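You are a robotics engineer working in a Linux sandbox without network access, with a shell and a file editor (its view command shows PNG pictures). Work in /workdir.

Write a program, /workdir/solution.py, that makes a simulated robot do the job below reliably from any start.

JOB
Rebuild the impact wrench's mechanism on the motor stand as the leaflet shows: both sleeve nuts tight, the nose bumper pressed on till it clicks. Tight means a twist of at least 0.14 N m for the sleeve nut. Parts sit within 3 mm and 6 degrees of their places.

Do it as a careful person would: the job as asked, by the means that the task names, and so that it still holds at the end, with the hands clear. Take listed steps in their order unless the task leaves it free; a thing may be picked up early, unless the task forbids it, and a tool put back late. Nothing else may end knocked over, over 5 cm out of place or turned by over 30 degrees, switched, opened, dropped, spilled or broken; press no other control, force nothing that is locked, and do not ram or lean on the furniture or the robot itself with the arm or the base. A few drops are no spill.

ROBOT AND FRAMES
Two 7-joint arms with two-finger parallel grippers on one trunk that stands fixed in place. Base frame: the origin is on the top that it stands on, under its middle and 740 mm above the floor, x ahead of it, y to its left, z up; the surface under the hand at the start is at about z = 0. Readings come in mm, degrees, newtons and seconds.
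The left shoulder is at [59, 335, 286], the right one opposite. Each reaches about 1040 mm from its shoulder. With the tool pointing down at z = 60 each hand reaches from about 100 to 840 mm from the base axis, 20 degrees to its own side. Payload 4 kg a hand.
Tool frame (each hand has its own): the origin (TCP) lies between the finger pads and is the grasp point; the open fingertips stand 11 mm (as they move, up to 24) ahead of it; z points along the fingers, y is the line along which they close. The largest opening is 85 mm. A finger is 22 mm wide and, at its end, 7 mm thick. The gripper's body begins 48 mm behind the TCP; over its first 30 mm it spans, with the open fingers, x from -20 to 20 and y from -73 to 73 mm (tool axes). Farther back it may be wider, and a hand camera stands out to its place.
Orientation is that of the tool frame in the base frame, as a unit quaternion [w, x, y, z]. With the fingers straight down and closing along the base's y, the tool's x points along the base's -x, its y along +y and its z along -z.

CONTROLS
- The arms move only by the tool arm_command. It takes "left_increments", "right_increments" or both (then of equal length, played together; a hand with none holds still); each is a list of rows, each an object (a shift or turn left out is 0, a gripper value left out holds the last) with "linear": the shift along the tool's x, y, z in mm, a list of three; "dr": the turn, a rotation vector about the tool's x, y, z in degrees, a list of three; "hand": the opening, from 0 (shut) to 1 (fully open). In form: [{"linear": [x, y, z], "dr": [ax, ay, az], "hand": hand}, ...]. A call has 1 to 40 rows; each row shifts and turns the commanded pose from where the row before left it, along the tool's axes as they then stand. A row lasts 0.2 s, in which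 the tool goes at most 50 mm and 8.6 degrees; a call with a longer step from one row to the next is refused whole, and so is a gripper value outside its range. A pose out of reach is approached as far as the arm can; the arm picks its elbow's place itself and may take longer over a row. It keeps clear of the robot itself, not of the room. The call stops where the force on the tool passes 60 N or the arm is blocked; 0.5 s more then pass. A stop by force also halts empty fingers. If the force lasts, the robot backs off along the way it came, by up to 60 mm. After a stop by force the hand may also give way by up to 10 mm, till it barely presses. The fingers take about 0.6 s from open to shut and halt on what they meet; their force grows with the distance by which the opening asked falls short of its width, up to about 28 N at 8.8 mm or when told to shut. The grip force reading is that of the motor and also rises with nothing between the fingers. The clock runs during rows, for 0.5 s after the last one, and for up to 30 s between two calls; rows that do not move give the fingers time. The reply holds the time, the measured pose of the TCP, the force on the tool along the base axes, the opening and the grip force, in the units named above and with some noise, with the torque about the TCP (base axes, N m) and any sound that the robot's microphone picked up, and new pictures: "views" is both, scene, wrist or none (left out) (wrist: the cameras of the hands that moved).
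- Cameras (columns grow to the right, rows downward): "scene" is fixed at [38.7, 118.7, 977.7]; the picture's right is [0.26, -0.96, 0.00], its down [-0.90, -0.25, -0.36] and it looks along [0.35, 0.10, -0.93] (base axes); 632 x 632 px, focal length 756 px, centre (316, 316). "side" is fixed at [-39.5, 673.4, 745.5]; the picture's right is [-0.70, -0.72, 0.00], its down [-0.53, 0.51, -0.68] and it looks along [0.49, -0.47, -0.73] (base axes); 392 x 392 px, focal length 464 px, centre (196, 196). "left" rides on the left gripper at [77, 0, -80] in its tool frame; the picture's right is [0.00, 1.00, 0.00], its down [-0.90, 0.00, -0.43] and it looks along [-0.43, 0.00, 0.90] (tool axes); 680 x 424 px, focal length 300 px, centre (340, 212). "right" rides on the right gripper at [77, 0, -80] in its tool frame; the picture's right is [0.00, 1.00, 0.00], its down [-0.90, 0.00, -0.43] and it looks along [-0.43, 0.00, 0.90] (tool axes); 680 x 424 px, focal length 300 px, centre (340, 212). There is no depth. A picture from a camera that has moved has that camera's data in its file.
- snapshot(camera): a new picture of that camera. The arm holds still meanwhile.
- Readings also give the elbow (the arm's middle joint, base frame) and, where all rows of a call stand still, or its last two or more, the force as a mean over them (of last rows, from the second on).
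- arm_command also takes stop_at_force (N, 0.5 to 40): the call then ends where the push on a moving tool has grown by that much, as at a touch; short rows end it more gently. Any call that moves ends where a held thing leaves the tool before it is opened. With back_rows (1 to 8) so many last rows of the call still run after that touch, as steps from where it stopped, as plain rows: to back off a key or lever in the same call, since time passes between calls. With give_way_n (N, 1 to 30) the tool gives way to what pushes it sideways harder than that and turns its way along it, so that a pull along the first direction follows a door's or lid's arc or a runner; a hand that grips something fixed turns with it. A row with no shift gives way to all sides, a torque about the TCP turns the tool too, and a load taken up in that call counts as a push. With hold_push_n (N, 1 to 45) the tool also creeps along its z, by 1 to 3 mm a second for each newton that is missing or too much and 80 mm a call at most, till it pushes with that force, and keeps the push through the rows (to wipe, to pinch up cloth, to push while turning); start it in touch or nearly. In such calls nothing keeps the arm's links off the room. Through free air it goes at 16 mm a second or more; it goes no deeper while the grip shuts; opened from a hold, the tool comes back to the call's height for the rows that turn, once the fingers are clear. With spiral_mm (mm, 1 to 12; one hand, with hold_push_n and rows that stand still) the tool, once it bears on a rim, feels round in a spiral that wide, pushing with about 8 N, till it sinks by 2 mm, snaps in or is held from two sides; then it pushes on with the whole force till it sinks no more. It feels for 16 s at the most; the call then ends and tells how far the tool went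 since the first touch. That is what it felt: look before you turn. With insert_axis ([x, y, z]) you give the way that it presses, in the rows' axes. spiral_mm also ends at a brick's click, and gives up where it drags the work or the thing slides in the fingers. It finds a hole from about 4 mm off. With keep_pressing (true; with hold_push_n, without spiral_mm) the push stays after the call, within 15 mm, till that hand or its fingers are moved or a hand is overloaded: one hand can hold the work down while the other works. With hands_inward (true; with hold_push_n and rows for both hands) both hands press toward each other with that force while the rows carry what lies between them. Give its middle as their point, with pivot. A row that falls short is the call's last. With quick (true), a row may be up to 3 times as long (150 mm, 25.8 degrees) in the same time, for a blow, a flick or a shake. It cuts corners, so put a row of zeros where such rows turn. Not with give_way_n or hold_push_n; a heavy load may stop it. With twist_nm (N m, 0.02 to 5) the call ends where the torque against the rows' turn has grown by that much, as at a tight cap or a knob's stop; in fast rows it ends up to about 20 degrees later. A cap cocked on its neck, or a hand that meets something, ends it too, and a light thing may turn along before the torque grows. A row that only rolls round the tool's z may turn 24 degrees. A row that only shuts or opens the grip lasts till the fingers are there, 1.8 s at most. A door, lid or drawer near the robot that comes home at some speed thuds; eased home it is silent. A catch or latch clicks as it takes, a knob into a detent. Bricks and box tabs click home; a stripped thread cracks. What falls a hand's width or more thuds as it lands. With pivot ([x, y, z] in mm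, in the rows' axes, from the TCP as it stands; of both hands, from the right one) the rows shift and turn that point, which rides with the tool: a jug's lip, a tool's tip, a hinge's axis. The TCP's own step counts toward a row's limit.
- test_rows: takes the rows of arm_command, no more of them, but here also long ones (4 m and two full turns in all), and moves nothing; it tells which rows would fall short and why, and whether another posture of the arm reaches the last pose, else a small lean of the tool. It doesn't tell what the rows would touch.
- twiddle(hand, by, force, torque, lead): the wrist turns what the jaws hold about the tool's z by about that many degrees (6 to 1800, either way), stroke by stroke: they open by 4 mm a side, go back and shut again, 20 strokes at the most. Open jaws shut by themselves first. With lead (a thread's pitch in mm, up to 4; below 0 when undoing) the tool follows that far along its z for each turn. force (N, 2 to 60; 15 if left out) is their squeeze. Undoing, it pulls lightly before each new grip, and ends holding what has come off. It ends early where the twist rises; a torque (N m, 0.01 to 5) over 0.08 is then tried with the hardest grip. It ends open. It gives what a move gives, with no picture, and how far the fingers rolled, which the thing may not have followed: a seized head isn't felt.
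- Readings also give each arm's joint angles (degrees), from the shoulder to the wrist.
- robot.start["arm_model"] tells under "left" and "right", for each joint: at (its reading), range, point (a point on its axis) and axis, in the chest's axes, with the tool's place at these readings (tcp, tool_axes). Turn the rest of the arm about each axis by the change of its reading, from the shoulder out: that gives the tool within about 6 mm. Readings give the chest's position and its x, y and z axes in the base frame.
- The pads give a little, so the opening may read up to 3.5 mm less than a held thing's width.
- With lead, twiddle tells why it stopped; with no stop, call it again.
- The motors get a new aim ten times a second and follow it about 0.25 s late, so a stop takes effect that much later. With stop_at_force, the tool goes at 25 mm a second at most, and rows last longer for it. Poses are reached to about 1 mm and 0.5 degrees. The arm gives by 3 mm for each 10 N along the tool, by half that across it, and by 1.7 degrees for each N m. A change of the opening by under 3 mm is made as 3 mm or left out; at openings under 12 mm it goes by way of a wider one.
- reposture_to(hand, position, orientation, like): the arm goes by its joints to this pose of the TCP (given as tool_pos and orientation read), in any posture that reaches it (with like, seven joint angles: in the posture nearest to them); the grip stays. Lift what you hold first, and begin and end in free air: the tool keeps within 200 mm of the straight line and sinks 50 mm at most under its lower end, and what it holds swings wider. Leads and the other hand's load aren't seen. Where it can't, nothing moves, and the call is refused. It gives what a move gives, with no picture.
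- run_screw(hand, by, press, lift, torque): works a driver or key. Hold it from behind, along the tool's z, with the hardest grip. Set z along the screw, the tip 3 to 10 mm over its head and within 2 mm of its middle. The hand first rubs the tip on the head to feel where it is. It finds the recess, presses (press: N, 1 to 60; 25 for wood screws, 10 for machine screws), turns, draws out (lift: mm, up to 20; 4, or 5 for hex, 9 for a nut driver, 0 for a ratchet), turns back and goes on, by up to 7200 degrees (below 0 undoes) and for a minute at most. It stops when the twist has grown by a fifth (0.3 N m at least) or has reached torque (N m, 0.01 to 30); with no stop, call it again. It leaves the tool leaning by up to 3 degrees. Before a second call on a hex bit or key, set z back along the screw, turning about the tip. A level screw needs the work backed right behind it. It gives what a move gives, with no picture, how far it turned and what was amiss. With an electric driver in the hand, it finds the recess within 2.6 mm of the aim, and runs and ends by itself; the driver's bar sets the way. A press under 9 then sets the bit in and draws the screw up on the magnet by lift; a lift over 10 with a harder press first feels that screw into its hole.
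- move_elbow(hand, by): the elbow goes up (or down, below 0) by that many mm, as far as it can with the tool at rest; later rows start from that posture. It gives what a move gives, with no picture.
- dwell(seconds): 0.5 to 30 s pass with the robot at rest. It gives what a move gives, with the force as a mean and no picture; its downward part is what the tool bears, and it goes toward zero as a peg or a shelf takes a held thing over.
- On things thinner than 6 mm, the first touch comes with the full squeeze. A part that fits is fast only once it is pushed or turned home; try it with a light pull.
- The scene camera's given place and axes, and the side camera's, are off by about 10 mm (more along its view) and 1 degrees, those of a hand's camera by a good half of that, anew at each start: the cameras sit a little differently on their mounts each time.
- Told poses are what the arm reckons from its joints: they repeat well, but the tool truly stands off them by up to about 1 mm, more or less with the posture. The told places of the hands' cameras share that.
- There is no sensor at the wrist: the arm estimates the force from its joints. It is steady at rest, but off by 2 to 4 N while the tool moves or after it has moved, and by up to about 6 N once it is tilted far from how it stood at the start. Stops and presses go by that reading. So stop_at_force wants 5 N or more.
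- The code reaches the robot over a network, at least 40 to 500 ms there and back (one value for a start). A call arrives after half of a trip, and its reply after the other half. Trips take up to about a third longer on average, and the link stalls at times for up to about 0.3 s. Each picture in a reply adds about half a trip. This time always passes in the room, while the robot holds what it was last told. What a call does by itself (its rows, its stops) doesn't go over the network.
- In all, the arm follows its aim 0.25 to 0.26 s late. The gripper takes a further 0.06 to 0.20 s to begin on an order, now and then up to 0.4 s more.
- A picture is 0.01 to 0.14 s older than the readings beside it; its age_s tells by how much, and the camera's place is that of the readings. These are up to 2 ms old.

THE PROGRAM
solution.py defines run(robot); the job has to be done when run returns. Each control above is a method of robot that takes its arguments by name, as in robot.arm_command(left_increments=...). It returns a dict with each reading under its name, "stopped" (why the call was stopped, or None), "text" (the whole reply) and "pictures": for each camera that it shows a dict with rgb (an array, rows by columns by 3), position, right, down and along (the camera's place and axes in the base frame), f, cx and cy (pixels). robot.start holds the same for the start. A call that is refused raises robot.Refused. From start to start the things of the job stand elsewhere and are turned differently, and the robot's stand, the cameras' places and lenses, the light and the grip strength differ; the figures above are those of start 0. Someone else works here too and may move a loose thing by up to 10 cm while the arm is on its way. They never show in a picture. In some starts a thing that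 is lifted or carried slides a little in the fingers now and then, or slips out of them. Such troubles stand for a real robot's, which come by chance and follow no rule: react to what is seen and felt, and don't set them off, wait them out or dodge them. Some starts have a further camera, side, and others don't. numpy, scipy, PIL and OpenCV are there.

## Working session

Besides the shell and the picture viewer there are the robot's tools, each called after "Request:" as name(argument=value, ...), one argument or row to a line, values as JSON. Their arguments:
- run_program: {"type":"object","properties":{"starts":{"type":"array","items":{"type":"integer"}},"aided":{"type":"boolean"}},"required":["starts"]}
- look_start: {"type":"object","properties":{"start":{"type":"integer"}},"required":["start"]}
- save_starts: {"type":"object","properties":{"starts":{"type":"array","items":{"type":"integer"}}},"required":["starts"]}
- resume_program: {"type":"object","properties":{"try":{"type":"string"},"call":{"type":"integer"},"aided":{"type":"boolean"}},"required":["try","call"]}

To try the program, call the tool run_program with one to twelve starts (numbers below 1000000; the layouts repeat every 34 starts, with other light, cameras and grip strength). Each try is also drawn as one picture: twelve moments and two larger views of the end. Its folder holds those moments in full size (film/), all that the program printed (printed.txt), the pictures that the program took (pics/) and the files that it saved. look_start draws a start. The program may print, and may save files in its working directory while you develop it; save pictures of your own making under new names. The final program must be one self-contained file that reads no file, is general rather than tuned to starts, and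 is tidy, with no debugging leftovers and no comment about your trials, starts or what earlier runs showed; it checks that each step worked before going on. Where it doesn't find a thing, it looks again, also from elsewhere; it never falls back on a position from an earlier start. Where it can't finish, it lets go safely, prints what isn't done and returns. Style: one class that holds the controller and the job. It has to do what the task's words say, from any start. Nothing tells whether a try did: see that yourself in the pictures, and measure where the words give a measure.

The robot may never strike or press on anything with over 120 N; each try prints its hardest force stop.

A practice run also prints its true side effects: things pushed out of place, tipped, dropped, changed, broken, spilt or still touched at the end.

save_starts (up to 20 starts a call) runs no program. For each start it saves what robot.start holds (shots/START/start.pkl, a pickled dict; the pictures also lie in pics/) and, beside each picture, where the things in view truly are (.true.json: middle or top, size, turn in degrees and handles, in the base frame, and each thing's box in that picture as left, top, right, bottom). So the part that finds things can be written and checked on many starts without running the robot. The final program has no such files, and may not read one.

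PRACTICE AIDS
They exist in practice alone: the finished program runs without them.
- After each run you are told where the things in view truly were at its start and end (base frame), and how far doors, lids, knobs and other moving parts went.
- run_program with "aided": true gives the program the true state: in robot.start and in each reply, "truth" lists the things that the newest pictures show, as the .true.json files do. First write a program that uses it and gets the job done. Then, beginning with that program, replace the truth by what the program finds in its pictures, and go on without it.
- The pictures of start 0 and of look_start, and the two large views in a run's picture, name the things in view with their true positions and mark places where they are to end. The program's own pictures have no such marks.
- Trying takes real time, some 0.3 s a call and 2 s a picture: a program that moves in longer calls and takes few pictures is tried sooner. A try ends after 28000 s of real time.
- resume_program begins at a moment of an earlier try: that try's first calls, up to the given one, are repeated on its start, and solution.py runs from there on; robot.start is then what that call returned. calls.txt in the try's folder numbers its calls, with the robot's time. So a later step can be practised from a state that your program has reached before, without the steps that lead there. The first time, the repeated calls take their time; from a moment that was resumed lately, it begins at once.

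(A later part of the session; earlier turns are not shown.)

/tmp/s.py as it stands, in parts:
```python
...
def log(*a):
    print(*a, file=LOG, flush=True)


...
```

```bash
cd /workdir; awk '/===== anvil/{f=1} f' runs/019_start29/log.txt | head -95 | cut -c1-235 | sed 's/  */ /g' | grep -v "pic\|in hand\|slid"; grep -B3 -A6 '!!! it is no longer' runs/019_start29/log.txt | cut -c1-150 | grep -v '^   >'
```

```text
===== anvil
 > 577.3 l arm_com 4 [290.6 62.8 301.1] [-0.7 -0.9 1.1 -0.1 -0.1 0. ] F [-0.1, 0.4, 1.0] Tz -0.07 w 53.2 0.0 j [19, 10, -35, 99, 5, 73, 130] 
 > 580.5 l repostu 0 [280. 483.5 380.2] [-0. 0.1 0.2 -0.2 -0.1 0.2] F [-0.1, 0.6, 0.2] Tz 0.03 w 53.2 0.1 j [-32, -6, 3, 99, 0, 87, 125] 
 > 582.4 r arm_com 1 [ 279.3 -320.1 379.8] [-0.1 -0.1 -0.1 0. 0. 0. ] F [1.6, -0.7, 1.0] Tz 0.17 w 30.0 0.1 j [4, -13, 2, 104, 0, 89, 87] 
travel [ 210.8 -301.84 81.1 ] 380 False
 > 585.2 r arm_com 11 [ 211. -302. 379.7] [ 0.2 -0.2 -0.2 -0.1 -0.2 0.1] F [2.6, 1.2, 1.1] Tz 0.26 w 30.0 0.1 j [8, 1, -18, 101, 8, 110, 14] 
 > 588.9 r arm_com 15 [ 210.8 -301.1 80.5] [ 0. 0.7 -0.6 0. -0.1 0.2] F [0.0, -0.5, -0.1] Tz 0.26 w 30.0 0.1 j [15, 33, -14, 131, 18, 51, -5] 
sight anvil [-0.84 0.36 -0.03 -3. -2.02 1.91] 0.62 0.62
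 > 590.5 r arm_com 3 [ 193.1 -311.3 48.8] [ 0.6 0.3 -0.4 0.2 -0. -0.2] F [1.7, -0.5, 1.3] Tz 0.19 w 30.0 0.1 j [23, 38, -10, 136, 23, 42, -15] 
 > 592.7 r arm_com 8 {'stop_at_force': 7} [ 185.1 -320.6 30.7] [ 0.8 0.3 -0.3 0.3 -0.1 -0.1] F [2.9, 0.0, 1.3] Tz 0.18 w 30.0 0.1 j [24, 42, -8, 139, 26, 36, -17] 
 > 594.0 r arm_com 1 [ 185.1 -320.7 30.9] [ 0.7 0.1 -0.1 0.2 -0.1 -0.1] F [3.0, -0.1, 2.1] Tz 0.19 w 18.4 33.1 j [24, 42, -8, 139, 26, 36, -17] 
 true [ 0.3 -0.3 0.5] tilt 95 96 yaw -152.0
 > 595.5 r arm_com 3 [ 185. -320.6 50.6] [ 0.5 0.2 -0.4 0.3 -0.1 -0.1] F [1.6, 0.3, 1.0] Tz 0.05 w 18.4 32.6 j [22, 38, -10, 138, 24, 40, -15] 
travel [ 467.2 -430.16 50.89] 191 False
 > 597.3 r arm_com 5 [ 184.4 -320.7 190.9] [-0.1 0.1 -0. 0. 0. 0.1] F [3.6, -1.2, -0.8] Tz -0.12 w 18.4 32.6 j [16, 13, -16, 130, 13, 71, -1] 
 > 599.8 r arm_com 9 [ 467.8 -430.9 190.6] [ 0.6 -0.8 -0.3 0.1 0.1 -0.1] F [2.0, 0.8, -2.2] Tz 0.24 w 18.4 32.8 j [0, 38, -7, 86, 29, 84, 36] 
 > 602.0 r arm_com 8 [ 468. -430. 50.8] [ 0.8 0.1 -0.1 0. -0. -0. ] F [2.3, 0.5, 0.0] Tz 0.13 w 18.4 32.7 j [1, 51, -6, 92, 33, 67, 27] 
 true [ 0.1 -0.1 0.2] tilt 93 94 yaw -73.0
 > 603.2 r arm_com 1 [ 467.3 -429.7 42.8] [ 0.2 0.5 -0.1 -0.2 0.1 -0.1] F [1.9, 0.3, 0.3] Tz 0.1 w 18.4 32.9 j [1, 52, -6, 92, 33, 67, 26] 
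 > 606.0 r arm_com 12 {'stop_at_force': 7} [ 467.5 -429.8 31.2] [ 0.4 0.4 6.3 -0.2 -0. -0.1] F [3.7, -2.2, 2.3] Tz -0.16 w 18.4 32.2 j [1, 53, -6, 92, 33, 65, 26] stopped in row 11 (right hand): touch 
 > 607.1 r arm_com 1 [ 467.6 -429.8 31.2] [ 0.1 0. 0. 0. 0.1 -0. ] F [3.8, -2.3, 2.2] Tz -0.18 w 25.7 0.0 j [1, 53, -6, 92, 33, 65, 26] 
 > 608.7 r arm_com 5 [ 483.2 -408.3 67.7] [ 0.3 0.7 -0.3 0. 0. 0.1] F [0.0, -1.9, 1.7] Tz 0.15 w 25.7 0.0 j [3, 51, -7, 88, 31, 72, 27] 
 > 612.1 r arm_com 1 [ 483.3 -408.5 68.3] [ 0.4 0.4 0.3 0.1 0. -0. ] F [0.9, -2.1, 2.1] Tz 0.05 w 30.5 0.0 j [3, 51, -7, 88, 31, 72, 27] 
travel [ 459.05 -441.29 91.52] 92 False
 > 613.0 r arm_com 1 [ 483.1 -409. 91.5] [ 0.2 -0.1 -0. 0.1 0. -0. ] F [0.8, -1.9, 0.8] Tz 0.01 w 30.5 0.0 j [2, 48, -8, 87, 31, 74, 29] 
 > 614.6 r arm_com 5 [ 459.8 -440.9 92. ] [ 0.8 0.4 0.5 0. -0.2 0.1] F [0.2, 0.3, 0.1] Tz 0.14 w 30.5 0.1 j [-35, 33, -24, 111, 15, 38, 57] 
sight anvil [-0.26 0.69 0.4 4.26 2.63 1.09] 0.72 0.72
 > 616.1 r arm_com 3 [ 466. -442.1 56.6] [ 2.5 0.6 3.8 -0.3 -0.4 0.2] F [0.4, 0.3, 0.8] Tz 0.32 w 30.5 0.1 j [-38, 41, -25, 106, 14, 41, 62] 
 > 618.0 r arm_com 9 {'stop_at_force': 7} [ 466.8 -442.3 48.9] [ 3.9 -2.9 17.9 -0.8 -1. 0.5] F [1.9, 0.8, 2.0] Tz 0.3 w 30.5 0.1 j [-37, 42, -25, 107, 14, 38, 61] stopped in row 6 (right hand): the arm was blocked (upper arm on s
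!!! the fingers met something on their way down 
 > 619.8 r arm_com 6 [ 466.4 -449.4 93.6] [-0.9 -1. 0.1 -0. 0. -0.2] F [2.3, -1.3, 0.8] Tz 0.13 w 30.5 0.0 j [-40, 37, -27, 104, 12, 46, 63] 
travel [ 439.41 -419.73 154.71] None False
 > 622.5 r arm_com 8 [ 466.6 -449. 330.3] [-0.6 -0.5 0.3 0. -0. 0. ] F [0.7, 0.9, 1.2] Tz 0.18 w 30.5 0.1 j [-43, 21, -32, 80, 3, 84, 67] 
 > 635.0 r repostu 0 [ 439. -420.1 330.1] [-0.4 -0.4 0.1 0. 0.1 -0.2] F [1.1, 2.3, 2.4] Tz 0.07 w 30.5 0.0 j [-10, 11, 5, 90, -1, 79, -166] 
 > 637.5 r arm_com 9 [ 439.6 -420. 154.3] [ 0.2 -0.3 -0.4 0.1 0.2 -0.2] F [1.2, -1.5, 3.6] Tz 0.4 w 30.5 0.0 j [-12, 22, 2, 110, -1, 48, -165] 
travel [ 474.26 -384.88 154.71] 155 True
 > 644.4 r arm_com 34 [ 470.4 -390.5 161.3] [ -3.8 -5.6 6.6 -0.8 -1.5 -44.5] F [1.8, 0.3, 2.2] Tz 0.24 w 30.5 0.1 j [-45, 35, -56, 105, 36, 58, 19] stopped in row 30 (right hand): the arm was blocked (upper arm on something ou
!!! stopped in row 30 (right hand): the arm was blocked (upper arm on something outside); the commanded pose is now the measured one 
 > 646.1 r arm_com 5 [ 469.6 -389.2 206.5] [ 0. 0.3 0.2 0. -0.1 0. ] F [2.9, 1.0, 2.1] Tz 0.07 w 30.5 0.1 j [-47, 32, -59, 101, 32, 64, 23] 
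 > 647.3 r arm_com 3 [ 469.4 -389.7 271.4] [-0.2 -0.3 1. 0.2 0.2 -0. ] F [0.9, -0.9, 0.8] Tz 0.12 w 30.5 0.1 j [-50, 28, -63, 93, 27, 74, 27] 
 > 654.6 r repostu 0 [ 494.4 -330.3 299.9] [-0.6 -0.3 -0.5 -0.2 -0.3 -0.1] F [0.8, -0.6, 0.5] Tz 0.17 w 30.5 0.1 j [-3, 21, -2, 82, -1, 82, 156] 
 > 656.4 r repostu 0 [ 474.5 -209.2 290.2] [-0.5 0.8 -0.2 -0.1 0.2 0.1] F [-0.9, -0.5, 1.4] Tz 0.33 w 30.5 0.0 j [12, 24, -2, 80, -2, 84, 156] 
 > 658.2 r repostu 0 [455.2 -69.4 280.7] [ 0.2 0.6 0.3 -0.4 -0. 0.3] F [1.7, 0.2, 0.3] Tz 0.26 w 30.5 0.1 j [30, 35, -3, 64, -1, 96, 168] 
 > 663.6 r repostu 0 [354.7 -10.5 279.9] [-0.3 -0.5 -0.5 0.1 0.2 0.3] F [0.4, -1.4, 1.3] Tz 0.33 w 30.5 0.1 j [30, 12, -1, 104, -28, 58, 83] 
 > 670.5 r repostu 0 [275.4 -89.6 270.6] [ 0.4 0.4 0.2 -0. 0.1 0. ] F [1.4, 0.4, 2.1] Tz 0.25 w 30.5 0.1 j [52, -8, -4, 124, 11, 46, -32] 
 > 673.9 r repostu 0 [ 275.4 -140.4 270.5] [ 0.4 -0.4 0.1 -0.1 -0.1 0.3] F [0.8, 1.0, 0.5] Tz 0.12 w 30.5 0.2 j [50, -3, -4, 118, 13, 62, -79] 
 > 678.6 r repostu 0 [ 324.8 -270.5 280.1] [-0.2 -0.5 -0.3 0. -0. 0. ] F [3.1, -0.1, 1.1] Tz 0.2 w 30.5 0.0 j [21, -3, 8, 115, 0, 68, -8] 
 > 682.0 r repostu 0 [ 324.7 -339.5 280.1] [-0.3 0.5 -0.3 0. -0.1 -0.1] F [0.5, -0.3, 1.7] Tz 0.22 w 30.5 0.0 j [16, -1, 15, 113, 4, 72, 37] 
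 > 684.6 r repostu 0 [ 364.9 -364.9 280. ] [-0.1 0.1 -0.4 0.2 0. -0.1] F [1.2, -0.2, 0.2] Tz 0.15 w 30.5 0.0 j [8, 5, 1, 109, 15, 72, 67] 
 > 688.5 r repostu 0 [ 425. -365.2 280.1] [ 0. -0.2 -0.3 0.1 0.1 -0.1] F [1.2, -0.3, 1.1] Tz 0.14 w 30.5 0.1 j [-3, 9, 1, 102, 2, 68, 124] 
 > 691.9 r repostu 0 [ 404.6 -160.1 280.6] [-0.4 -0.1 0.2 -0.3 -0.1 0.2] F [0.8, -0.3, -0.7] Tz 0.31 w 30.5 0.2 j [7, 7, -5, 108, -21, 59, 78] 
 > 694.6 r repostu 0 [ 354.4 -320.2 270.3] [-0.6 -0.2 -0.1 0. -0. -0.2] F [1.9, -0.7, 1.9] Tz 0.26 w 30.5 0.1 j [-7, 3, 4, 112, -13, 69, 110] 
 > 695.7 r arm_com 1 [ 354.8 -320.1 299.8] [-0.1 -0.1 -0.2 -0.1 -0. -0.2] F [0.3, 1.6, 1.5] Tz 0.19 w 30.5 0.0 j [-6, 1, 4, 108, -12, 74, 109] 
 > 697.2 r repostu 0 [ 279.2 -356.6 379.8] [-0.8 0. -0.2 0.1 -0.1 0.1] F [1.0, -1.0, 2.7] Tz 0.1 w 30.5 0.2 j [-6, -13, 1, 104, 0, 89, 97] 
 > 699.8 l repostu 0 [495.6 329.7 299.8] [ 0.6 -0.3 -0.7 0.1 0.2 -0.2] F [-0.6, 1.9, -0.1] Tz 0.11 w 53.2 0.0 j [-2, 22, -1, 81, -2, 82, 157] 
 > 701.5 l repostu 0 [475. 209.6 289.9] [-0. -0.4 -0.6 0. 0.1 0. ] F [0.7, 1.1, 1.5] Tz -0.04 w 53.2 0.1 j [12, 23, -3, 81, -2, 83, 156] 
 > 703.4 l repostu 0 [454.5 69.4 280.5] [-0.5 -0.6 0. 0.1 -0.2 -0.2] F [-0.6, 1.7, 1.0] Tz 0.03 w 53.2 0.2 j [30, 35, -3, 65, -1, 95, 168] 
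 > 708.8 l repostu 0 [354.7 10. 280.5] [-0.3 0. 0. -0. 0. 0.1] F [0.8, -0.3, 1.5] Tz -0.02 w 53.2 0.1 j [31, 12, 0, 104, -28, 58, 83] 
 > 715.7 l repostu 0 [275. 90. 270.5] [-0. 0. 0. 0. 0.1 -0.1] F [-0.5, -0.3, 0.8] Tz -0.01 w 53.2 0.0 j [52, -8, -4, 124, 11, 46, -32] 
 > 719.1 l repostu 0 [274.8 139.8 270.8] [-0.2 -0.2 0.3 0.3 -0.3 0.1] F [0.6, 0.4, 0.1] Tz 0.01 w 53.2 0.1 j [50, -3, -4, 118, 13, 62, -80] 
 > 723.8 l repostu 0 [325. 270.1 280.6] [-0. 0.1 0.1 -0.1 -0.2 0.3] F [0.4, 0.1, 2.1] Tz 0.04 w 53.2 0.2 j [21, -3, 8, 115, 0, 68, -8] 
 > 727.2 l repostu 0 [324.8 340.5 280. ] [-0.2 0.5 -0.5 -0.1 -0.2 -0. ] F [1.0, -0.3, -0.1] Tz -0.07 w 53.2 0.1 j [16, -1, 14, 114, 4, 72, 38] 
 > 729.8 l repostu 0 [364.7 365.3 280.4] [-0.3 0.3 -0.1 0. -0. -0. ] F [-1.1, -0.3, 1.4] Tz -0.15 w 53.2 0.0 j [8, 4, 0, 109, 15, 71, 67] 
 > 733.8 l repostu 0 [424.7 365.2 280.5] [-0.3 0.2 0. -0.1 -0. 0.3] F [-1.0, 0.8, 0.4] Tz -0.06 w 53.2 0.0 j [-4, 9, 1, 102, 2, 68, 124] 
 > 737.1 l repostu 0 [404.9 159.5 280. ] [-0.1 -0.5 -0.5 0.1 0. -0.1] F [1.6, 0.9, 1.3] Tz -0.03 w 53.2 0.0 j [6, 7, -5, 108, -21, 59, 78] 
 > 739.8 l repostu 0 [354.5 320.3 270.2] [-0.5 0.3 -0.3 -0.1 -0.3 0.1] F [0.8, 0.6, 0.8] Tz -0.04 w 53.2 0.1 j [-8, 2, 4, 113, -13, 68, 111] 
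found sleeve nut [ 307.6 -145.8 55. ] 0 1.31
found sleeve nut [307.4 -75.7 55. ] 0 1.1
found hammer case [ 395.5 -125.9 60. ] 0 1.04
found nose bumper [137.4 16.2 6.2] 0 0.93
found bronze bushing [ 165.5 -114.1 10.9] 31 0.76
 not anvil [ 459.5 -438.7 9.5] 94 0.46
 not anvil [ 403.6 -503.7 24.5] 0 0.25
 > 770.9 l arm_com 1 [355.1 320. 301.1] [ 0.1 -0. 1.1 0.1 -0.1 0.2] F [0.2, 1.1, 1.6] Tz -0.06 w 53.2 0.1 j [-7, 1, 3, 108, -12, 74, 109] 
 > 772.7 l repostu 0 [279.2 483.7 380.4] [-0.8 0.3 0.4 -0. -0.3 0.1] F [1.3, -0.1, -0.2] Tz 0.0 w 53.2 0.0 j [-31, -7, 4, 99, 0, 87, 125] 
travel [ 437.92 -418.17 154.71] 380 True
 > 780.2 r arm_com 34 [ 437.9 -418.5 379.5] [ 0. -0.3 -0.2 0.2 0. -0.3] F [-0.1, 0.3, 2.2] Tz 0.36 w 30.5 0.0 j [-11, 10, 3, 82, -1, 88, -166] 
 > 783.2 r arm_com 12 [ 437.7 -418.9 155. ] [-0.2 -0.7 0.3 0.1 0.2 -0.2] F [0.4, 0.3, 2.5] Tz 0.22 w 30.5 0.2 j [-13, 22, 1, 110, -1, 48, -166] 
travel [ 472.77 -383.32 154.71] 155 True
 > 790.7 r arm_com 34 [ 468.2 -387.9 162.2] [ -4.5 -4.6 7.5 -0.6 -1.3 -52.4] F [0.9, -2.0, 1.8] Tz 0.11 w 30.5 0.0 j [-43, 34, -53, 105, 33, 57, 14] stopped in row 29 (right hand): the arm was blocked (upper arm on something o
!!! stopped in row 29 (right hand): the arm was blocked (upper arm on something outside); the commanded pose is now the measured one 
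 > 792.8 r arm_com 6 [ 467.4 -387.2 207.9] [-0.1 -0.1 0.7 0. -0. -0. ] F [2.6, -0.1, 2.8] Tz 0.1 w 30.5 0.0 j [-45, 30, -56, 101, 29, 63, 18] 
 > 794.0 r arm_com 3 [ 467.5 -387. 271.1] [-0. 0.1 0.7 0. -0.1 0. ] F [1.2, -0.1, -0.2] Tz 0.09 w 30.5 0.0 j [-48, 26, -59, 94, 24, 73, 22] 
 > 801.6 r repostu 0 [ 494.8 -329.8 300.6] [-0.2 0.2 0.2 -0. 0.1 0. ] F [0.3, -1.2, 2.9] Tz 0.05 w 30.5 0.1 j [-2, 21, -1, 81, -2, 82, 157] 
 > 803.4 r repostu 0 [ 474.8 -209.2 290.3] [-0.2 0.8 -0.1 0.1 0. 0.2] F [0.3, -0.3, 2.9] Tz 0.08 w 30.5 0.1 j [12, 23, -2, 80, -3, 84, 156] 
 > 805.2 r repostu 0 [454.9 -69.9 280.5] [-0.1 0.1 0.1 -0.4 -0.1 0.2] F [1.4, -1.2, 1.0] Tz 0.15 w 30.5 0.0 j [30, 35, -3, 64, -1, 96, 168] 
sight planet gear [ 3.62 -2.91  0.   -0.   -0.   -0.01] -0.13 0.07
  pic 009_sight
!!! it is no longer where it was 
travel [161.82 225.69 217.46] 217 False
travel [165.75 167.29 208.88] 217 False
```

View /workdir/runs/019_start29/film.png

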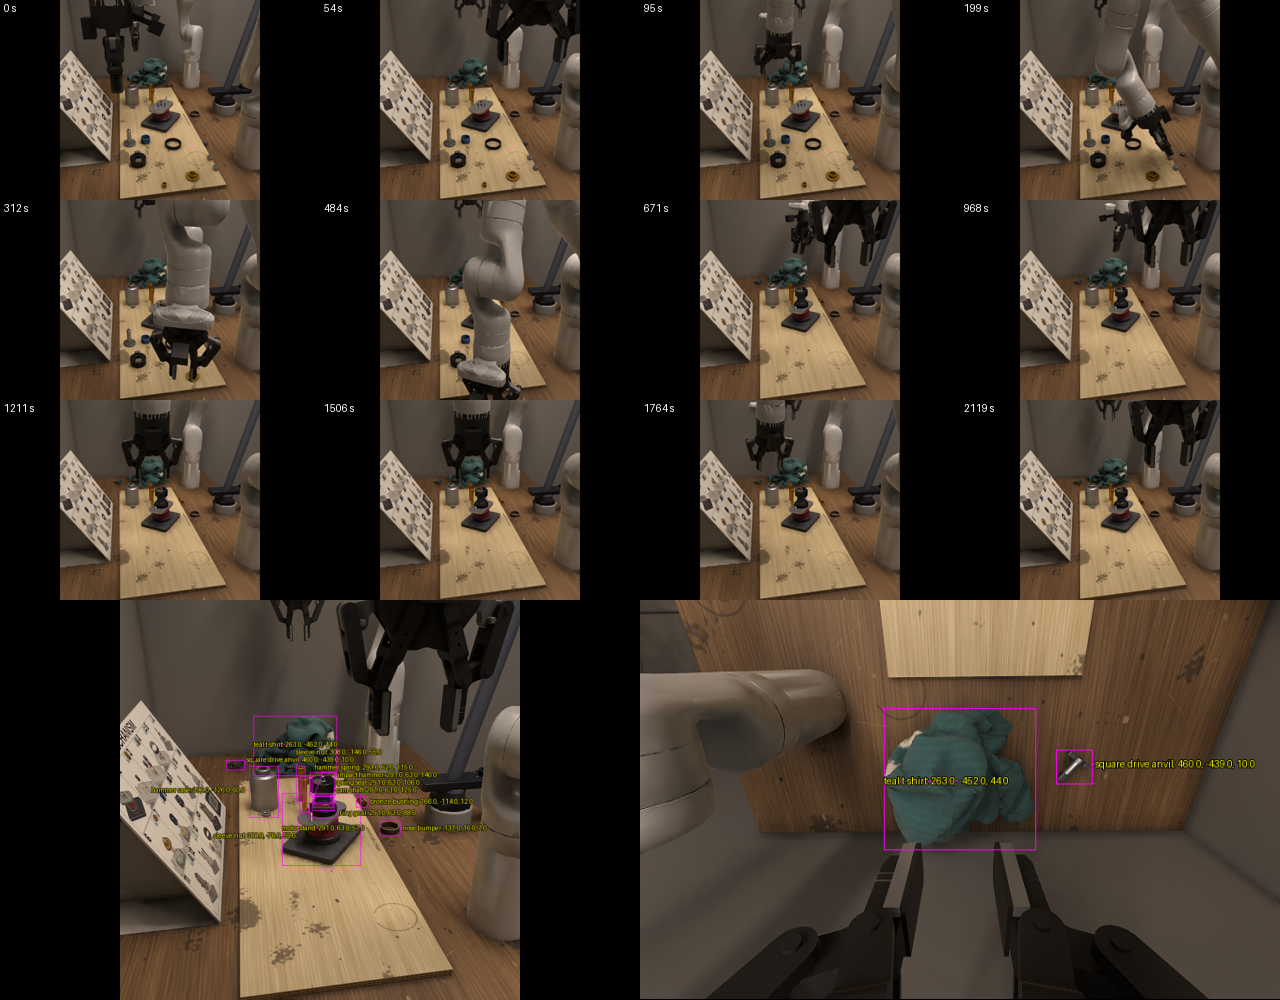

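```bash
cd /workdir && cat > dev/elbow.py <<'E'
import sys,re,glob,numpy as np
for d in sys.argv[1:]:
  for f in sorted(glob.glob(f'/workdir/runs/{d}*/log.txt')):
    by=None; out=[]; prev={}; jumps=[]
    for l in open(f):
        if l.startswith('board'): by=float(l.strip()[7:-1].split()[1])
        m=re.match(r'   > (\S+) (.) (\S+) (\d+) .* j \[(.*?)\]',l)
        if m:
            j=np.array([float(x) for x in m[5].split(',')]); s=1 if m[2]=='l' else -1
            y=s*330+420*np.sin(np.radians(j[1]))*np.sin(np.radians(-j[0]*1 if s==1 else j[0]))*(1 if s==-1 else 1)
            if m[2]=='r':
                out.append((y,float(m[1]),j))
                if 'r' in prev and m[3]=='arm_com' and abs(y-prev['r'][0])>60 and y<-370: jumps.append((m[1],m[4],prev['r'][1].astype(int).tolist(),j.astype(int).tolist(),round(y)))
                prev['r']=(y,j)
    if by is None: continue
    out.sort(key=lambda t:t[0]); print(f.split('/')[-2],'wall',round(by-620),'gap',[(round(y-by+620),t) for y,t,j in out[:3]])
    for x in jumps[:3]: print('     ',x)
E
python3 dev/elbow.py 014 016 017 019
```

```text
014_start15 wall -455 gap [(106, 33.6), (117, 41.6), (119, 60.4)]
014_start2 wall -657 gap [(309, 22.6), (318, 31.0), (323, 34.5)]
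014_start24 wall -657 gap [(245, 555.1), (245, 556.5), (249, 552.7)]
014_start27 wall -756 gap [(277, 461.8), (281, 466.6), (281, 467.7)]
      ('461.8', '14', [-6, 39, -3, 94, 20, 66, 31], [-42, 32, -33, 110, 24, 45, 116], -479)
014_start4 wall -456 gap [(108, 32.8), (109, 151.0), (116, 167.8)]
017_start10 wall -756 gap [(378, 441.2), (378, 577.1), (399, 733.7)]
017_start14 wall -456 gap [(107, 35.3), (117, 44.0), (121, 47.8)]
017_start15 wall -455 gap [(106, 33.8), (117, 41.9), (121, 45.3)]
017_start2 wall -657 gap [(228, 726.0), (228, 727.9), (229, 722.7)]
017_start29 wall -556 gap [(97, 713.2), (190, 707.0), (193, 699.9)]
      ('713.2', '27', [-7, 44, -13, 97, -6, 73, -22], [-30, 38, -63, 124, 41, 49, 101], -459)
017_start9 wall -657 gap [(273, 652.7), (273, 654.2), (274, 650.3)]
019_start10 wall -756 gap [(271, 1355.4), (283, 1393.6), (288, 1357.5)]
      ('1351.8', '12', [-36, -3, 4, 96, 0, 87, 131], [-34, 26, 15, 59, -8, 94, 50], -433)
019_start14 wall -456 gap [(107, 35.2), (117, 43.8), (121, 47.6)]
019_start15 wall -455 gap [(106, 33.6), (117, 41.5), (120, 60.7)]
019_start29 wall -556 gap [(55, 644.4), (55, 1084.1), (55, 1524.8)]
      ('614.6', '5', [2, 48, -8, 87, 31, 74, 29], [-35, 33, -24, 111, 15, 38, 57], -461)
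      ('644.4', '34', [-12, 22, 2, 110, -1, 48, -165], [-45, 35, -56, 105, 36, 58, 19], -500)
      ('790.7', '34', [-13, 22, 1, 110, -1, 48, -166], [-43, 34, -53, 105, 33, 57, 14], -490)
```

```bash
cd /workdir && cat src/1_head.py && cat src/2_arm.py
```

```text
"""Rebuilds an impact wrench's mechanism on its motor stand, as the leaflet shows.

The hand cameras are calibrated on a survey of the bench, and every thing is found by laying a model of its edges
on their pictures. Lengths are in mm, angles in degrees, and a pose is a 4 x 4 matrix.
"""
import itertools
from collections import namedtuple
from contextlib import suppress
from functools import lru_cache
from types import SimpleNamespace

import cv2
import numpy as np
from numpy.linalg import inv as inverse, norm
from scipy.linalg import block_diag
from scipy.sparse import coo_matrix
from scipy.sparse.csgraph import connected_components
from scipy.spatial.transform import Rotation

# ---------------------------------------------------------------- geometry

X, Y, Z = np.eye(3)


def unit(vectors):
    return vectors / np.maximum(norm(vectors, axis=-1, keepdims=True), 1e-9)


def turn(axis, degrees):
    return Rotation.from_rotvec(np.radians(degrees)[..., None] * axis).as_matrix()


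def frame(place=(0, 0, 0), axes=np.eye(3)):
    pose = np.zeros(np.broadcast_shapes(np.shape(place)[:-1], np.shape(axes)[:-2]) + (4, 4))
    pose[..., :3, :3], pose[..., :3, 3], pose[..., 3, 3] = axes, place, 1
    return pose


def apply(pose, points):
    """The points (3 or n x 3) as the pose, or each of several poses, places them."""
    turned = points @ np.swapaxes(pose[..., :3, :3], -1, -2)
    return turned + (pose[..., :3, 3] if np.ndim(points) == 1 else pose[..., None, :3, 3])


def raised(pose, height):
    return frame(Z * height) @ pose


def backed(pose, way):
    return pose @ frame(-Z * way)


def nudged(pose, step, centre):
    """The pose shifted by step[:3] and turned about the centre by step[3:]; or one such pose for each step."""
    spin = Rotation.from_rotvec(step[..., 3:], degrees=True).as_matrix()
    return frame(centre + step[..., :3] + spin @ (pose[:3, 3] - centre), spin @ pose[:3, :3])


def difference(pose, other):
    """The shift and the turn that lead from the other pose to this one."""
    return np.r_[pose[:3, 3] - other[:3, 3], Rotation.from_matrix(pose[:3, :3] @ other[:3, :3].T).as_rotvec(degrees=True)]


def pointing_down(yaw, pitch=0.0):
    """Tool axes with the camera facing along `yaw` and the fingers swung that way by `pitch`."""
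    return turn(Z, yaw) @ turn(Y, 180.0 - pitch)


def tilt_of(pose):
    return np.degrees(np.arccos(np.clip(pose[..., 2, 2], -1, 1)))


def combinations(*values):
    return np.stack(np.meshgrid(*values, indexing='ij'), -1).reshape(-1, len(values)).astype(float)


# ---------------------------------------------------------------- shapes

Block = namedtuple('Block', 'length width corner low high x y taper solid', defaults=(0, 0, 0, True))


def drum(diameter, low, high, x=0, y=0, taper=0):
    return Block(diameter, diameter, diameter / 2, low, high, x, y, taper)


def bore(*measures):
    return drum(*measures)._replace(solid=False)


def distance(blocks, points):
    """Signed distance of the points from the body that the blocks make up."""
    x, y, z = np.moveaxis(points, -1, 0)
    result = np.full(x.shape, 1e3, points.dtype)
    for b in blocks:
        u, v = abs(x - b.x) - (b.length / 2 - b.corner), abs(y - b.y) - (b.width / 2 - b.corner)
        side = np.sqrt(np.maximum(u, 0) ** 2 + np.maximum(v, 0) ** 2) + np.minimum(np.maximum(u, v), 0) - b.corner
        if b.taper:
            side = side - b.taper * (z - b.low) / (b.high - b.low)
        own = np.maximum(side, np.maximum(b.low - z, z - b.high))
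        result = np.minimum(result, own) if b.solid else np.maximum(result, -own)
    return result


def corners(block, grow=0.0):
    size = np.array([block.length, block.width, block.high - block.low]) + 2 * grow
    return combinations(*[(-0.5, 0.5)] * 3) * size + [block.x, block.y, (block.low + block.high) / 2]


def outline(block, grow, pitch):
    """Evenly spread points round a block, with the outline's direction at each."""
    angles = np.radians(np.arange(0, 361, 3.0)) + 1e-3
    normals = np.c_[np.cos(angles), np.sin(angles)]
    inner = np.array([block.length, block.width]) / 2 - block.corner
    points = np.sign(normals) * inner + normals * (block.corner + grow)
    run = np.r_[0, np.cumsum(norm(np.diff(points, axis=0), axis=1))]
    count = max(8, int(run[-1] / pitch))
    at = (np.arange(count) + 0.5) * run[-1] / count
    here, ahead = (np.c_[np.interp(s, run, points[:, 0]), np.interp(s, run, points[:, 1])] for s in (at, at + 0.01))
    return zip(here + [block.x, block.y], unit(ahead - here))


def make_shape(blocks, pitch=2.0):
    """A body with samples of its edges. A sample with a radius stands for the outline of a round wall."""
    rows = []
    for b in blocks:
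        for z, grow in ((b.low, 0), (b.high, b.taper)):
            rows += [(*point, z, *tangent, 0, 0) for point, tangent in outline(b, grow, pitch)]
        for z in np.arange(b.low + pitch / 2, b.high, pitch):
            if b.corner == 0:
                rows += [(b.x + i * b.length, b.y + j * b.width, z, *Z, 0) for i in (-0.5, 0.5) for j in (-0.5, 0.5)]
            elif b.solid and b.length == 2 * b.corner and not b.taper:
                rows += [(b.x, b.y, z, *Z, side * b.corner) for side in (-1, 1)]
    rows = np.array(rows, np.float32)
    rows = rows[np.sort(np.unique(np.round(rows[:, [0, 1, 2, 6]], 1), axis=0, return_index=True)[1])]
    points, tangents, radii = rows[:, :3], rows[:, 3:6], rows[:, 6]
    across = np.where(tangents[:, 2:] == 0, Z, X)
    angles = np.radians(np.arange(7.5, 360, 15))[:, None, None]
    probes = points + 0.2 * (np.cos(angles) * across + np.sin(angles) * np.cross(across, tangents))
    filled = (distance(blocks, probes) < 0).sum(0)
    keep = (radii != 0) | ((filled % 24 > 0) & (abs(filled - 12) > 1))
    low, high = points.min(0), points.max(0)
    middle = np.round(low + high) / 2
    filling = np.random.default_rng(0).uniform(low, high, (3000, 3))
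    depths = distance(blocks, filling)
    return SimpleNamespace(blocks=blocks, points=points[keep], tangents=tangents[keep], radii=radii[keep], pitch=pitch,
                           middle=middle, reach=float(norm(points - middle, axis=1).max()), rims=points[radii == 0],
                           core=filling[depths < -0.9][:60], balance=filling[depths < 0, 2].mean(), aspects=None)


# period: the turn after which the thing looks the same (0 if round); hue: how much warmer than the board its colour is;
# width, tip: its width where the fingers take it from above, and their tips' height on it;
# lying: the tilts and rolls at which it rests when it has fallen over.
Kind = namedtuple('Kind', 'name shape period hue width tip lying', defaults=(0, 0, ()))
PINS = [(0, 14.5), (-12.56, -7.25), (12.56, -7.25)]
STUDS = [(-46, 0), (46, 0)]
GREY, BRASS, BLUE, BROWN = (-0.43, -0.05), (0.15, 2), (-2, -0.8), (-0.15, 0.2)
STAND_FOOT, STAND_PLATE = Block(144, 110, 10, 0, 14), Block(114, 66, 23.3, 63, 70)
STAND = Kind('motor stand', make_shape(
    [STAND_FOOT, drum(60, 14, 63), STAND_PLATE, drum(5, 70, 80)]
    + [drum(5, 70, 86.6, *at) for at in PINS] + [drum(6, 70, 87, *at) for at in STUDS], 3), 360, GREY)
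PIN_HEADS = make_shape([drum(5, 70, 86.6, *at) for at in PINS], 1.5)
SUN = Kind('sun gear', make_shape([drum(11, 0, 12), bore(6.4, 0, 12)], 1), 0, BRASS, 11.6, 4, [(90, 0)])
PLANET = Kind('planet gear', make_shape([drum(14.9, 0, 12), bore(6.4, 0, 12)], 1.2), 0, GREY, 15.7, 3.5, [(90, 0)])
RING = Kind('ring gear', make_shape([drum(54.5, 0, 12), bore(47.6, 0, 12)]), 0, GREY, 54.5, 3.5)
SHAFT = Kind('cam shaft', make_shape(
    [drum(42, 0, 6), drum(13.8, 6, 54.4), drum(6.6, 54.4, 61.5)] + [bore(7.6, 0, 6, *at) for at in PINS]),
    120, GREY, 13.6, 34, [(107, 0)])
SEAT = Kind('spring seat', make_shape([drum(37, 0, 3.6), drum(19.8, 3.6, 13), bore(15, 0, 13)]),
            0, BRASS, 20, 5.5, [(132, 0), (180, 0)])
SPRING = Kind('hammer spring', make_shape([drum(31.1, 0.7, 21.3), bore(23.4, 0.7, 21.3)]), 0, BLUE, 31.3, 9, [(90, 0)])
HAMMER = Kind('impact hammer', make_shape(
    [drum(46, 0, 22), bore(15.6, 0, 22)] + [Block(8.4, 13.6, 0, 22, 29, x) for x in (-18.2, 18.2)]),
    180, GREY, 46, 8, [(90, 0), (90, 60), (90, 120), (180, 0)])
ANVIL = Kind('anvil', make_shape(
    [drum(22, 0, 7.8), Block(9.4, 46, 0, 0, 7.8), drum(18, 7.8, 33), Block(12.4, 12.4, 0, 33, 49), bore(7.6, 0, 8)]),
    180, GREY, 18, 17, [(94, 0)])
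BUSHING = Kind('bronze bushing', make_shape([drum(26, 0, 11), bore(19.8, 0, 11)]), 0, BRASS, 26, 3.5, [(90, 0)])
CASE = Kind('hammer case', make_shape(
    [drum(61, 0, 80), Block(112, 19, 9.5, 0, 5), drum(61, 80, 84, taper=-6.8), drum(33.2, 84, 96), bore(57, 0, 78),
     bore(19, 78, 96)] + [bore(9, 0, 5, *at) for at in STUDS], 3), 180, GREY, 33, 86, [(90, 66), (90, 90), (90, 114)])
NUT = Kind('sleeve nut', make_shape([drum(11.8, 0, 72), drum(20.7, 72, 86)]), 0, BRASS, 20.8, 79.5, [(86.5, 0)])
BUMPER = Kind('nose bumper', make_shape([drum(42, 0.3, 12.6), bore(35, 0.3, 12.6)]), 0, BROWN, 42, 5)
REVERSIBLE = (SUN, PLANET, RING, SPRING, BUSHING, BUMPER)
BOARD_TOP = 12.0
BOARD_SLAB = Block(280, 720, 0, 0, BOARD_TOP)
BOARD = make_shape([BOARD_SLAB], 12)
LEAFLET = make_shape([Block(300, 418, 0, -4, 0, 150)], 8)
# The heap of cloth without its loose rim, which a hand may brush.
CLOTH = make_shape([drum(140, 0, 50, 12, 2), drum(120, 0, 115, -12, -2), drum(120, 115, 140, -12, -2, -20)], 30)
WALL = make_shape([Block(1000, 100, 0, 0, 800, 0, -670)], 100)
TRUNK = make_shape([Block(130, 120, 30, 0, 330), drum(96, 0, 330, 60, 330), drum(96, 0, 330, 60, -330)], 30)

# The leaflet's steps. place: where the part ends on the stand; gates: the heights at which it goes over something;
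# proud: how far above its place it is brought, to be screwed or pressed down from there.
Step = namedtuple('Step', 'kind place gates proud', defaults=(0,))
STEPS = [Step(SUN, (0, 0, 70), (88, 81)), *[Step(PLANET, (*at, 70), (88,)) for at in PINS],
         Step(RING, (0, 0, 70), (88, 82)), Step(SHAFT, (0, 0, 82), (88,)), Step(SEAT, (0, 0, 88), (144, 137)),
         Step(SPRING, (0, 0, 91.6), (144, 101)), Step(HAMMER, (0, 0, 113.6), (144, 137)),
         Step(ANVIL, (0, 0, 136.5), (144,)), Step(BUSHING, (0, 0, 144.3), (186, 170)),
         Step(CASE, (0, 0, 70), (186, 143, 108, 91)), *[Step(NUT, (*at, 76), (88,), 6) for at in STUDS],
         Step(BUMPER, (0, 0, 154), (186, 166), 6)]
NUT_LEAD, NUT_TWIST, BUMPER_SQUASHED = 1.0, 0.25, 31

# ---------------------------------------------------------------- arm and gripper

SIDE = {'left': 1, 'right': -1}
OPEN, STANDOFF = 85.0, 60.0
CAMERA = frame([77, 0, -80], turn(Y, -25.48) @ turn(Z, 90))
# Tool poses for the survey by the left hand, mirrored for the right one: x, y, z, yaw, pitch.
SURVEY = [(470, 300, 270, 25, -5), (450, 180, 260, 10, -8), (430, 40, 250, -20, -15), (330, -20, 250, 80, -25),
          (250, 60, 240, 150, -20), (250, 110, 240, 200, -12), (300, 240, 250, 175, 0), (300, 310, 250, 140, 5),
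          (340, 335, 250, 100, 15), (400, 335, 250, 60, 2), (380, 130, 250, 100, -20), (330, 290, 240, 85, -12)]


def fingertip(width):
    """How far the fingertips stand ahead of the TCP at this opening."""
    return np.sqrt(57.15 ** 2 - (width / 2 - 5.3) ** 2) - 32.4


@lru_cache(None)
def gripper(width):
    """The hand at this opening (whole mm) in the tool frame: its shape, and points on its surface."""
    half, tip = width / 2, float(fingertip(width))
    fingers = [Block(length, thick, 0, tip - high, tip - low, 0, side * (half + inner + thick / 2))
               for length, inner, thick, low, high in ((22, 0, 7, 0, 37.5), (18, 7, 6.5, 7, 37), (38, 0, 31, 37, 58))
               for side in (-1, 1)]
    body = [Block(40, min(148, width + 100), 0, -78, min(-48, tip - 58)),
            Block(40, min(148, 129 + 0.3 * width), 0, -78, -52),
            drum(90, -330, -72), Block(36, 46, 0, -115, -72, -48), Block(55, 28, 0, -110, -70, 72),
            Block(60, 96, 0, -175, -130, 60)]
    points = []
    for block, pitch in zip(fingers + body, [3, 3, 4, 4, 8, 8] + [14] * 6):
        rim = np.array([point for point, _ in outline(block, 0, pitch)])
        rim = rim if block.corner else np.r_[rim, corners(block)[::2, :2]]
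        levels = np.linspace(block.low, block.high, 2 + int((block.high - block.low) / (4 * pitch)))
        points += [np.c_[rim, np.full(len(rim), z)] for z in levels]
    return make_shape(fingers, 20), np.vstack(points).astype(np.float32)


def reserve(points):
    """The room kept round points of the hand: the farther back from the fingertips, the more."""
    return np.clip(0.08 * (10 - points[:, 2]), 0, 12)


def grip_poses(rows, width):
    """Tool poses in a thing's frame. A row gives the yaw and pitch, how far the fingers stand aside from a point on
    the thing's axis, that point's height, and how far the fingertips reach past it."""
    yaw, pitch, aside, height, inset = rows.T
    return frame(height[:, None] * Z, pointing_down(yaw, pitch)) @ frame(-np.c_[aside, 0 * aside, fingertip(width) - inset])


def centred(hold):
    """A round thing's pose in the tool frame, once the fingers have closed on it."""
    axis = hold[:3, 2]
    axes = Rotation.align_vectors([axis * [1, 0, 1]], [axis])[0].as_matrix() @ hold[:3, :3]
    return frame(hold[:3, 3] * [1, 0, 1], axes)


def leanings(thing):
    """The angles at which the thing may be let go: those from which it falls upright, and as a last resort on its side."""
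    shape = thing.kind.shape
    tipping = np.degrees(np.arctan2(shape.blocks[0].corner, shape.balance))
    sideways = [tilt for tilt, _ in thing.kind.lying[:1] if tilt_of(thing.pose) > 60]
    return np.array([0] + [lean for lean in (8, 15, 22, 35, 50, 62, 70) if lean < tipping - 8] + sideways)


def leant(shape, grip, lean):
    """The thing's pose on the floor, leaning so as to spare the hand some of its tilt."""
    return resting(shape, turn(unit(np.cross(grip[:3, 2], -Z)), lean), np.zeros((1, 2)), 0)[0]


def headroom(shape, grip, width, leans):
    """The hand's clearance over the floor as it puts the thing down at each lean."""
    points = gripper(round(width + 8))[1]
    heights = apply(np.array([leant(shape, grip, lean) @ grip for lean in leans]), points)[..., 2]
    return (2 * heights - reserve(points)).min(1)


def slanting_grips(thing):
    """For each round stretch of the thing: its width, and grips on it that can put the thing down, with their merits."""
    shape, leans = thing.kind.shape, leanings(thing)
    for block in shape.blocks:
        length = block.high - block.low
        if block.solid and 10 < block.length == 2 * block.corner and not block.taper:
            heights = np.linspace(block.low, block.high, 5)[1:4] if length > 10 else [block.low + length / 2]
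            rows = combinations([0], range(-140, 141, 10), [0, -6, 6], heights, [3, 6])
            grips = grip_poses(rows, block.length)
            clear = np.array([headroom(shape, grip, block.length, leans) > 4 for grip in grips])
            lean = leans[clear.argmax(1)]
            merits = (0.05 * min(length, 30) - 0.04 * abs(rows[:, 3] - shape.balance) - 0.15 * abs(rows[:, 2])
                      - 0.1 * lean - 20 * (lean > 80) - 0.03 * abs(abs(rows[:, 1]) - lean))
            yaws = frame(axes=turn(Z, np.arange(0, 360, 15) + np.degrees(np.arctan2(thing.pose[2, 1], thing.pose[2, 0]))))
            grips = (yaws[:, None] @ grips[clear.any(1)]).reshape(-1, 4, 4)
            merits, tools = np.tile(merits[clear.any(1)], len(yaws)), thing.pose @ grips
            keep = (tilt_of(tools) > 105) & (abs(tools[:, 2, 1]) < 0.6)
            if keep.any():
                yield block.length, grips[keep], (merits + 0.03 * tilt_of(tools) - 3 * abs(tools[:, 2, 1]))[keep]


def read_arm(model, chest):
    """The arm's measures, from its model turned back to zero angles."""
    points = np.array(model['point'] + [model['tcp']], float) + chest
    axes = np.array(model['axis'] + model['tool_axes'], float)
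    for joint in range(7):
        undo = turn(unit(axes[joint]), -model['at'][joint])
        points[joint + 1:] = (points[joint + 1:] - points[joint]) @ undo.T + points[joint]
        axes[joint + 1:] = axes[joint + 1:] @ undo.T
    upper, fore, hand = np.diff(points[1::2, 2])
    return SimpleNamespace(shoulder=np.r_[points[0, :2], points[1, 2]], upper=upper, fore=fore, hand=hand,
                           signs=np.round(axes[:7].sum(1)), tool=axes[7:], range=np.array(model['range']))


def posture(arm, poses):
    """Joint angles with the elbow up for each tool pose, and the angle left to the nearest limit or singularity."""
    wrist = poses[:, :3, 3] - poses[:, :3, 2] * arm.hand - arm.shoulder
    span, upper, fore = norm(wrist, axis=1), arm.upper, arm.fore
    swing = np.arctan2(wrist[:, 1], wrist[:, 0])
    lean = np.arccos(wrist[:, 2] / span) - np.arccos(np.clip((upper ** 2 + span ** 2 - fore ** 2) / (2 * upper * span), -1, 1))
    bend = np.arccos(np.clip((span ** 2 - upper ** 2 - fore ** 2) / (2 * upper * fore), -1, 1))
    rest = Rotation.from_euler('ZY', np.c_[swing, lean + bend]).inv() * Rotation.from_matrix(poses[:, :3, :3] @ arm.tool)
    angles = np.degrees(np.c_[swing, lean, 0 * swing, bend, rest.as_euler('ZYZ')])
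    joints = angles * arm.signs
    limits = np.c_[joints - arm.range[:, 0], arm.range[:, 1] - joints, 115 - abs(angles[:, 0]), angles[:, 1] + 30,
                   angles[:, 3] - 15, angles[:, 5] - 5]
    return joints, limits.min(1)


def sweep(start, goal, step, long_way=False):
    """Poses along the straight line to the goal; the tool rolls about its own axis the short or the long way."""
    downright = [Rotation.align_vectors([pose[:3, 2]], [-Z])[0] for pose in (start, goal)]
    first, last = (lean.inv().as_matrix() @ pose[:3, :3] for lean, pose in zip(downright, (start, goal)))
    roll = Rotation.from_matrix(last @ first.T).as_rotvec(degrees=True)[2]
    roll -= 360 * np.sign(roll) * long_way
    leans = [lean.as_rotvec() for lean in downright]
    way = goal[:3, 3] - start[:3, 3]
    count = int(max(norm(way) / step, (abs(roll) + np.degrees(norm(leans[1] - leans[0]))) / 8)) + 1
    share = np.arange(1, count + 1) / count
    axes = Rotation.from_rotvec(leans[0] + share[:, None] * (leans[1] - leans[0])).as_matrix() @ turn(Z, share * roll)
    return frame(start[:3, 3] + share[:, None] * way, axes @ first)
```

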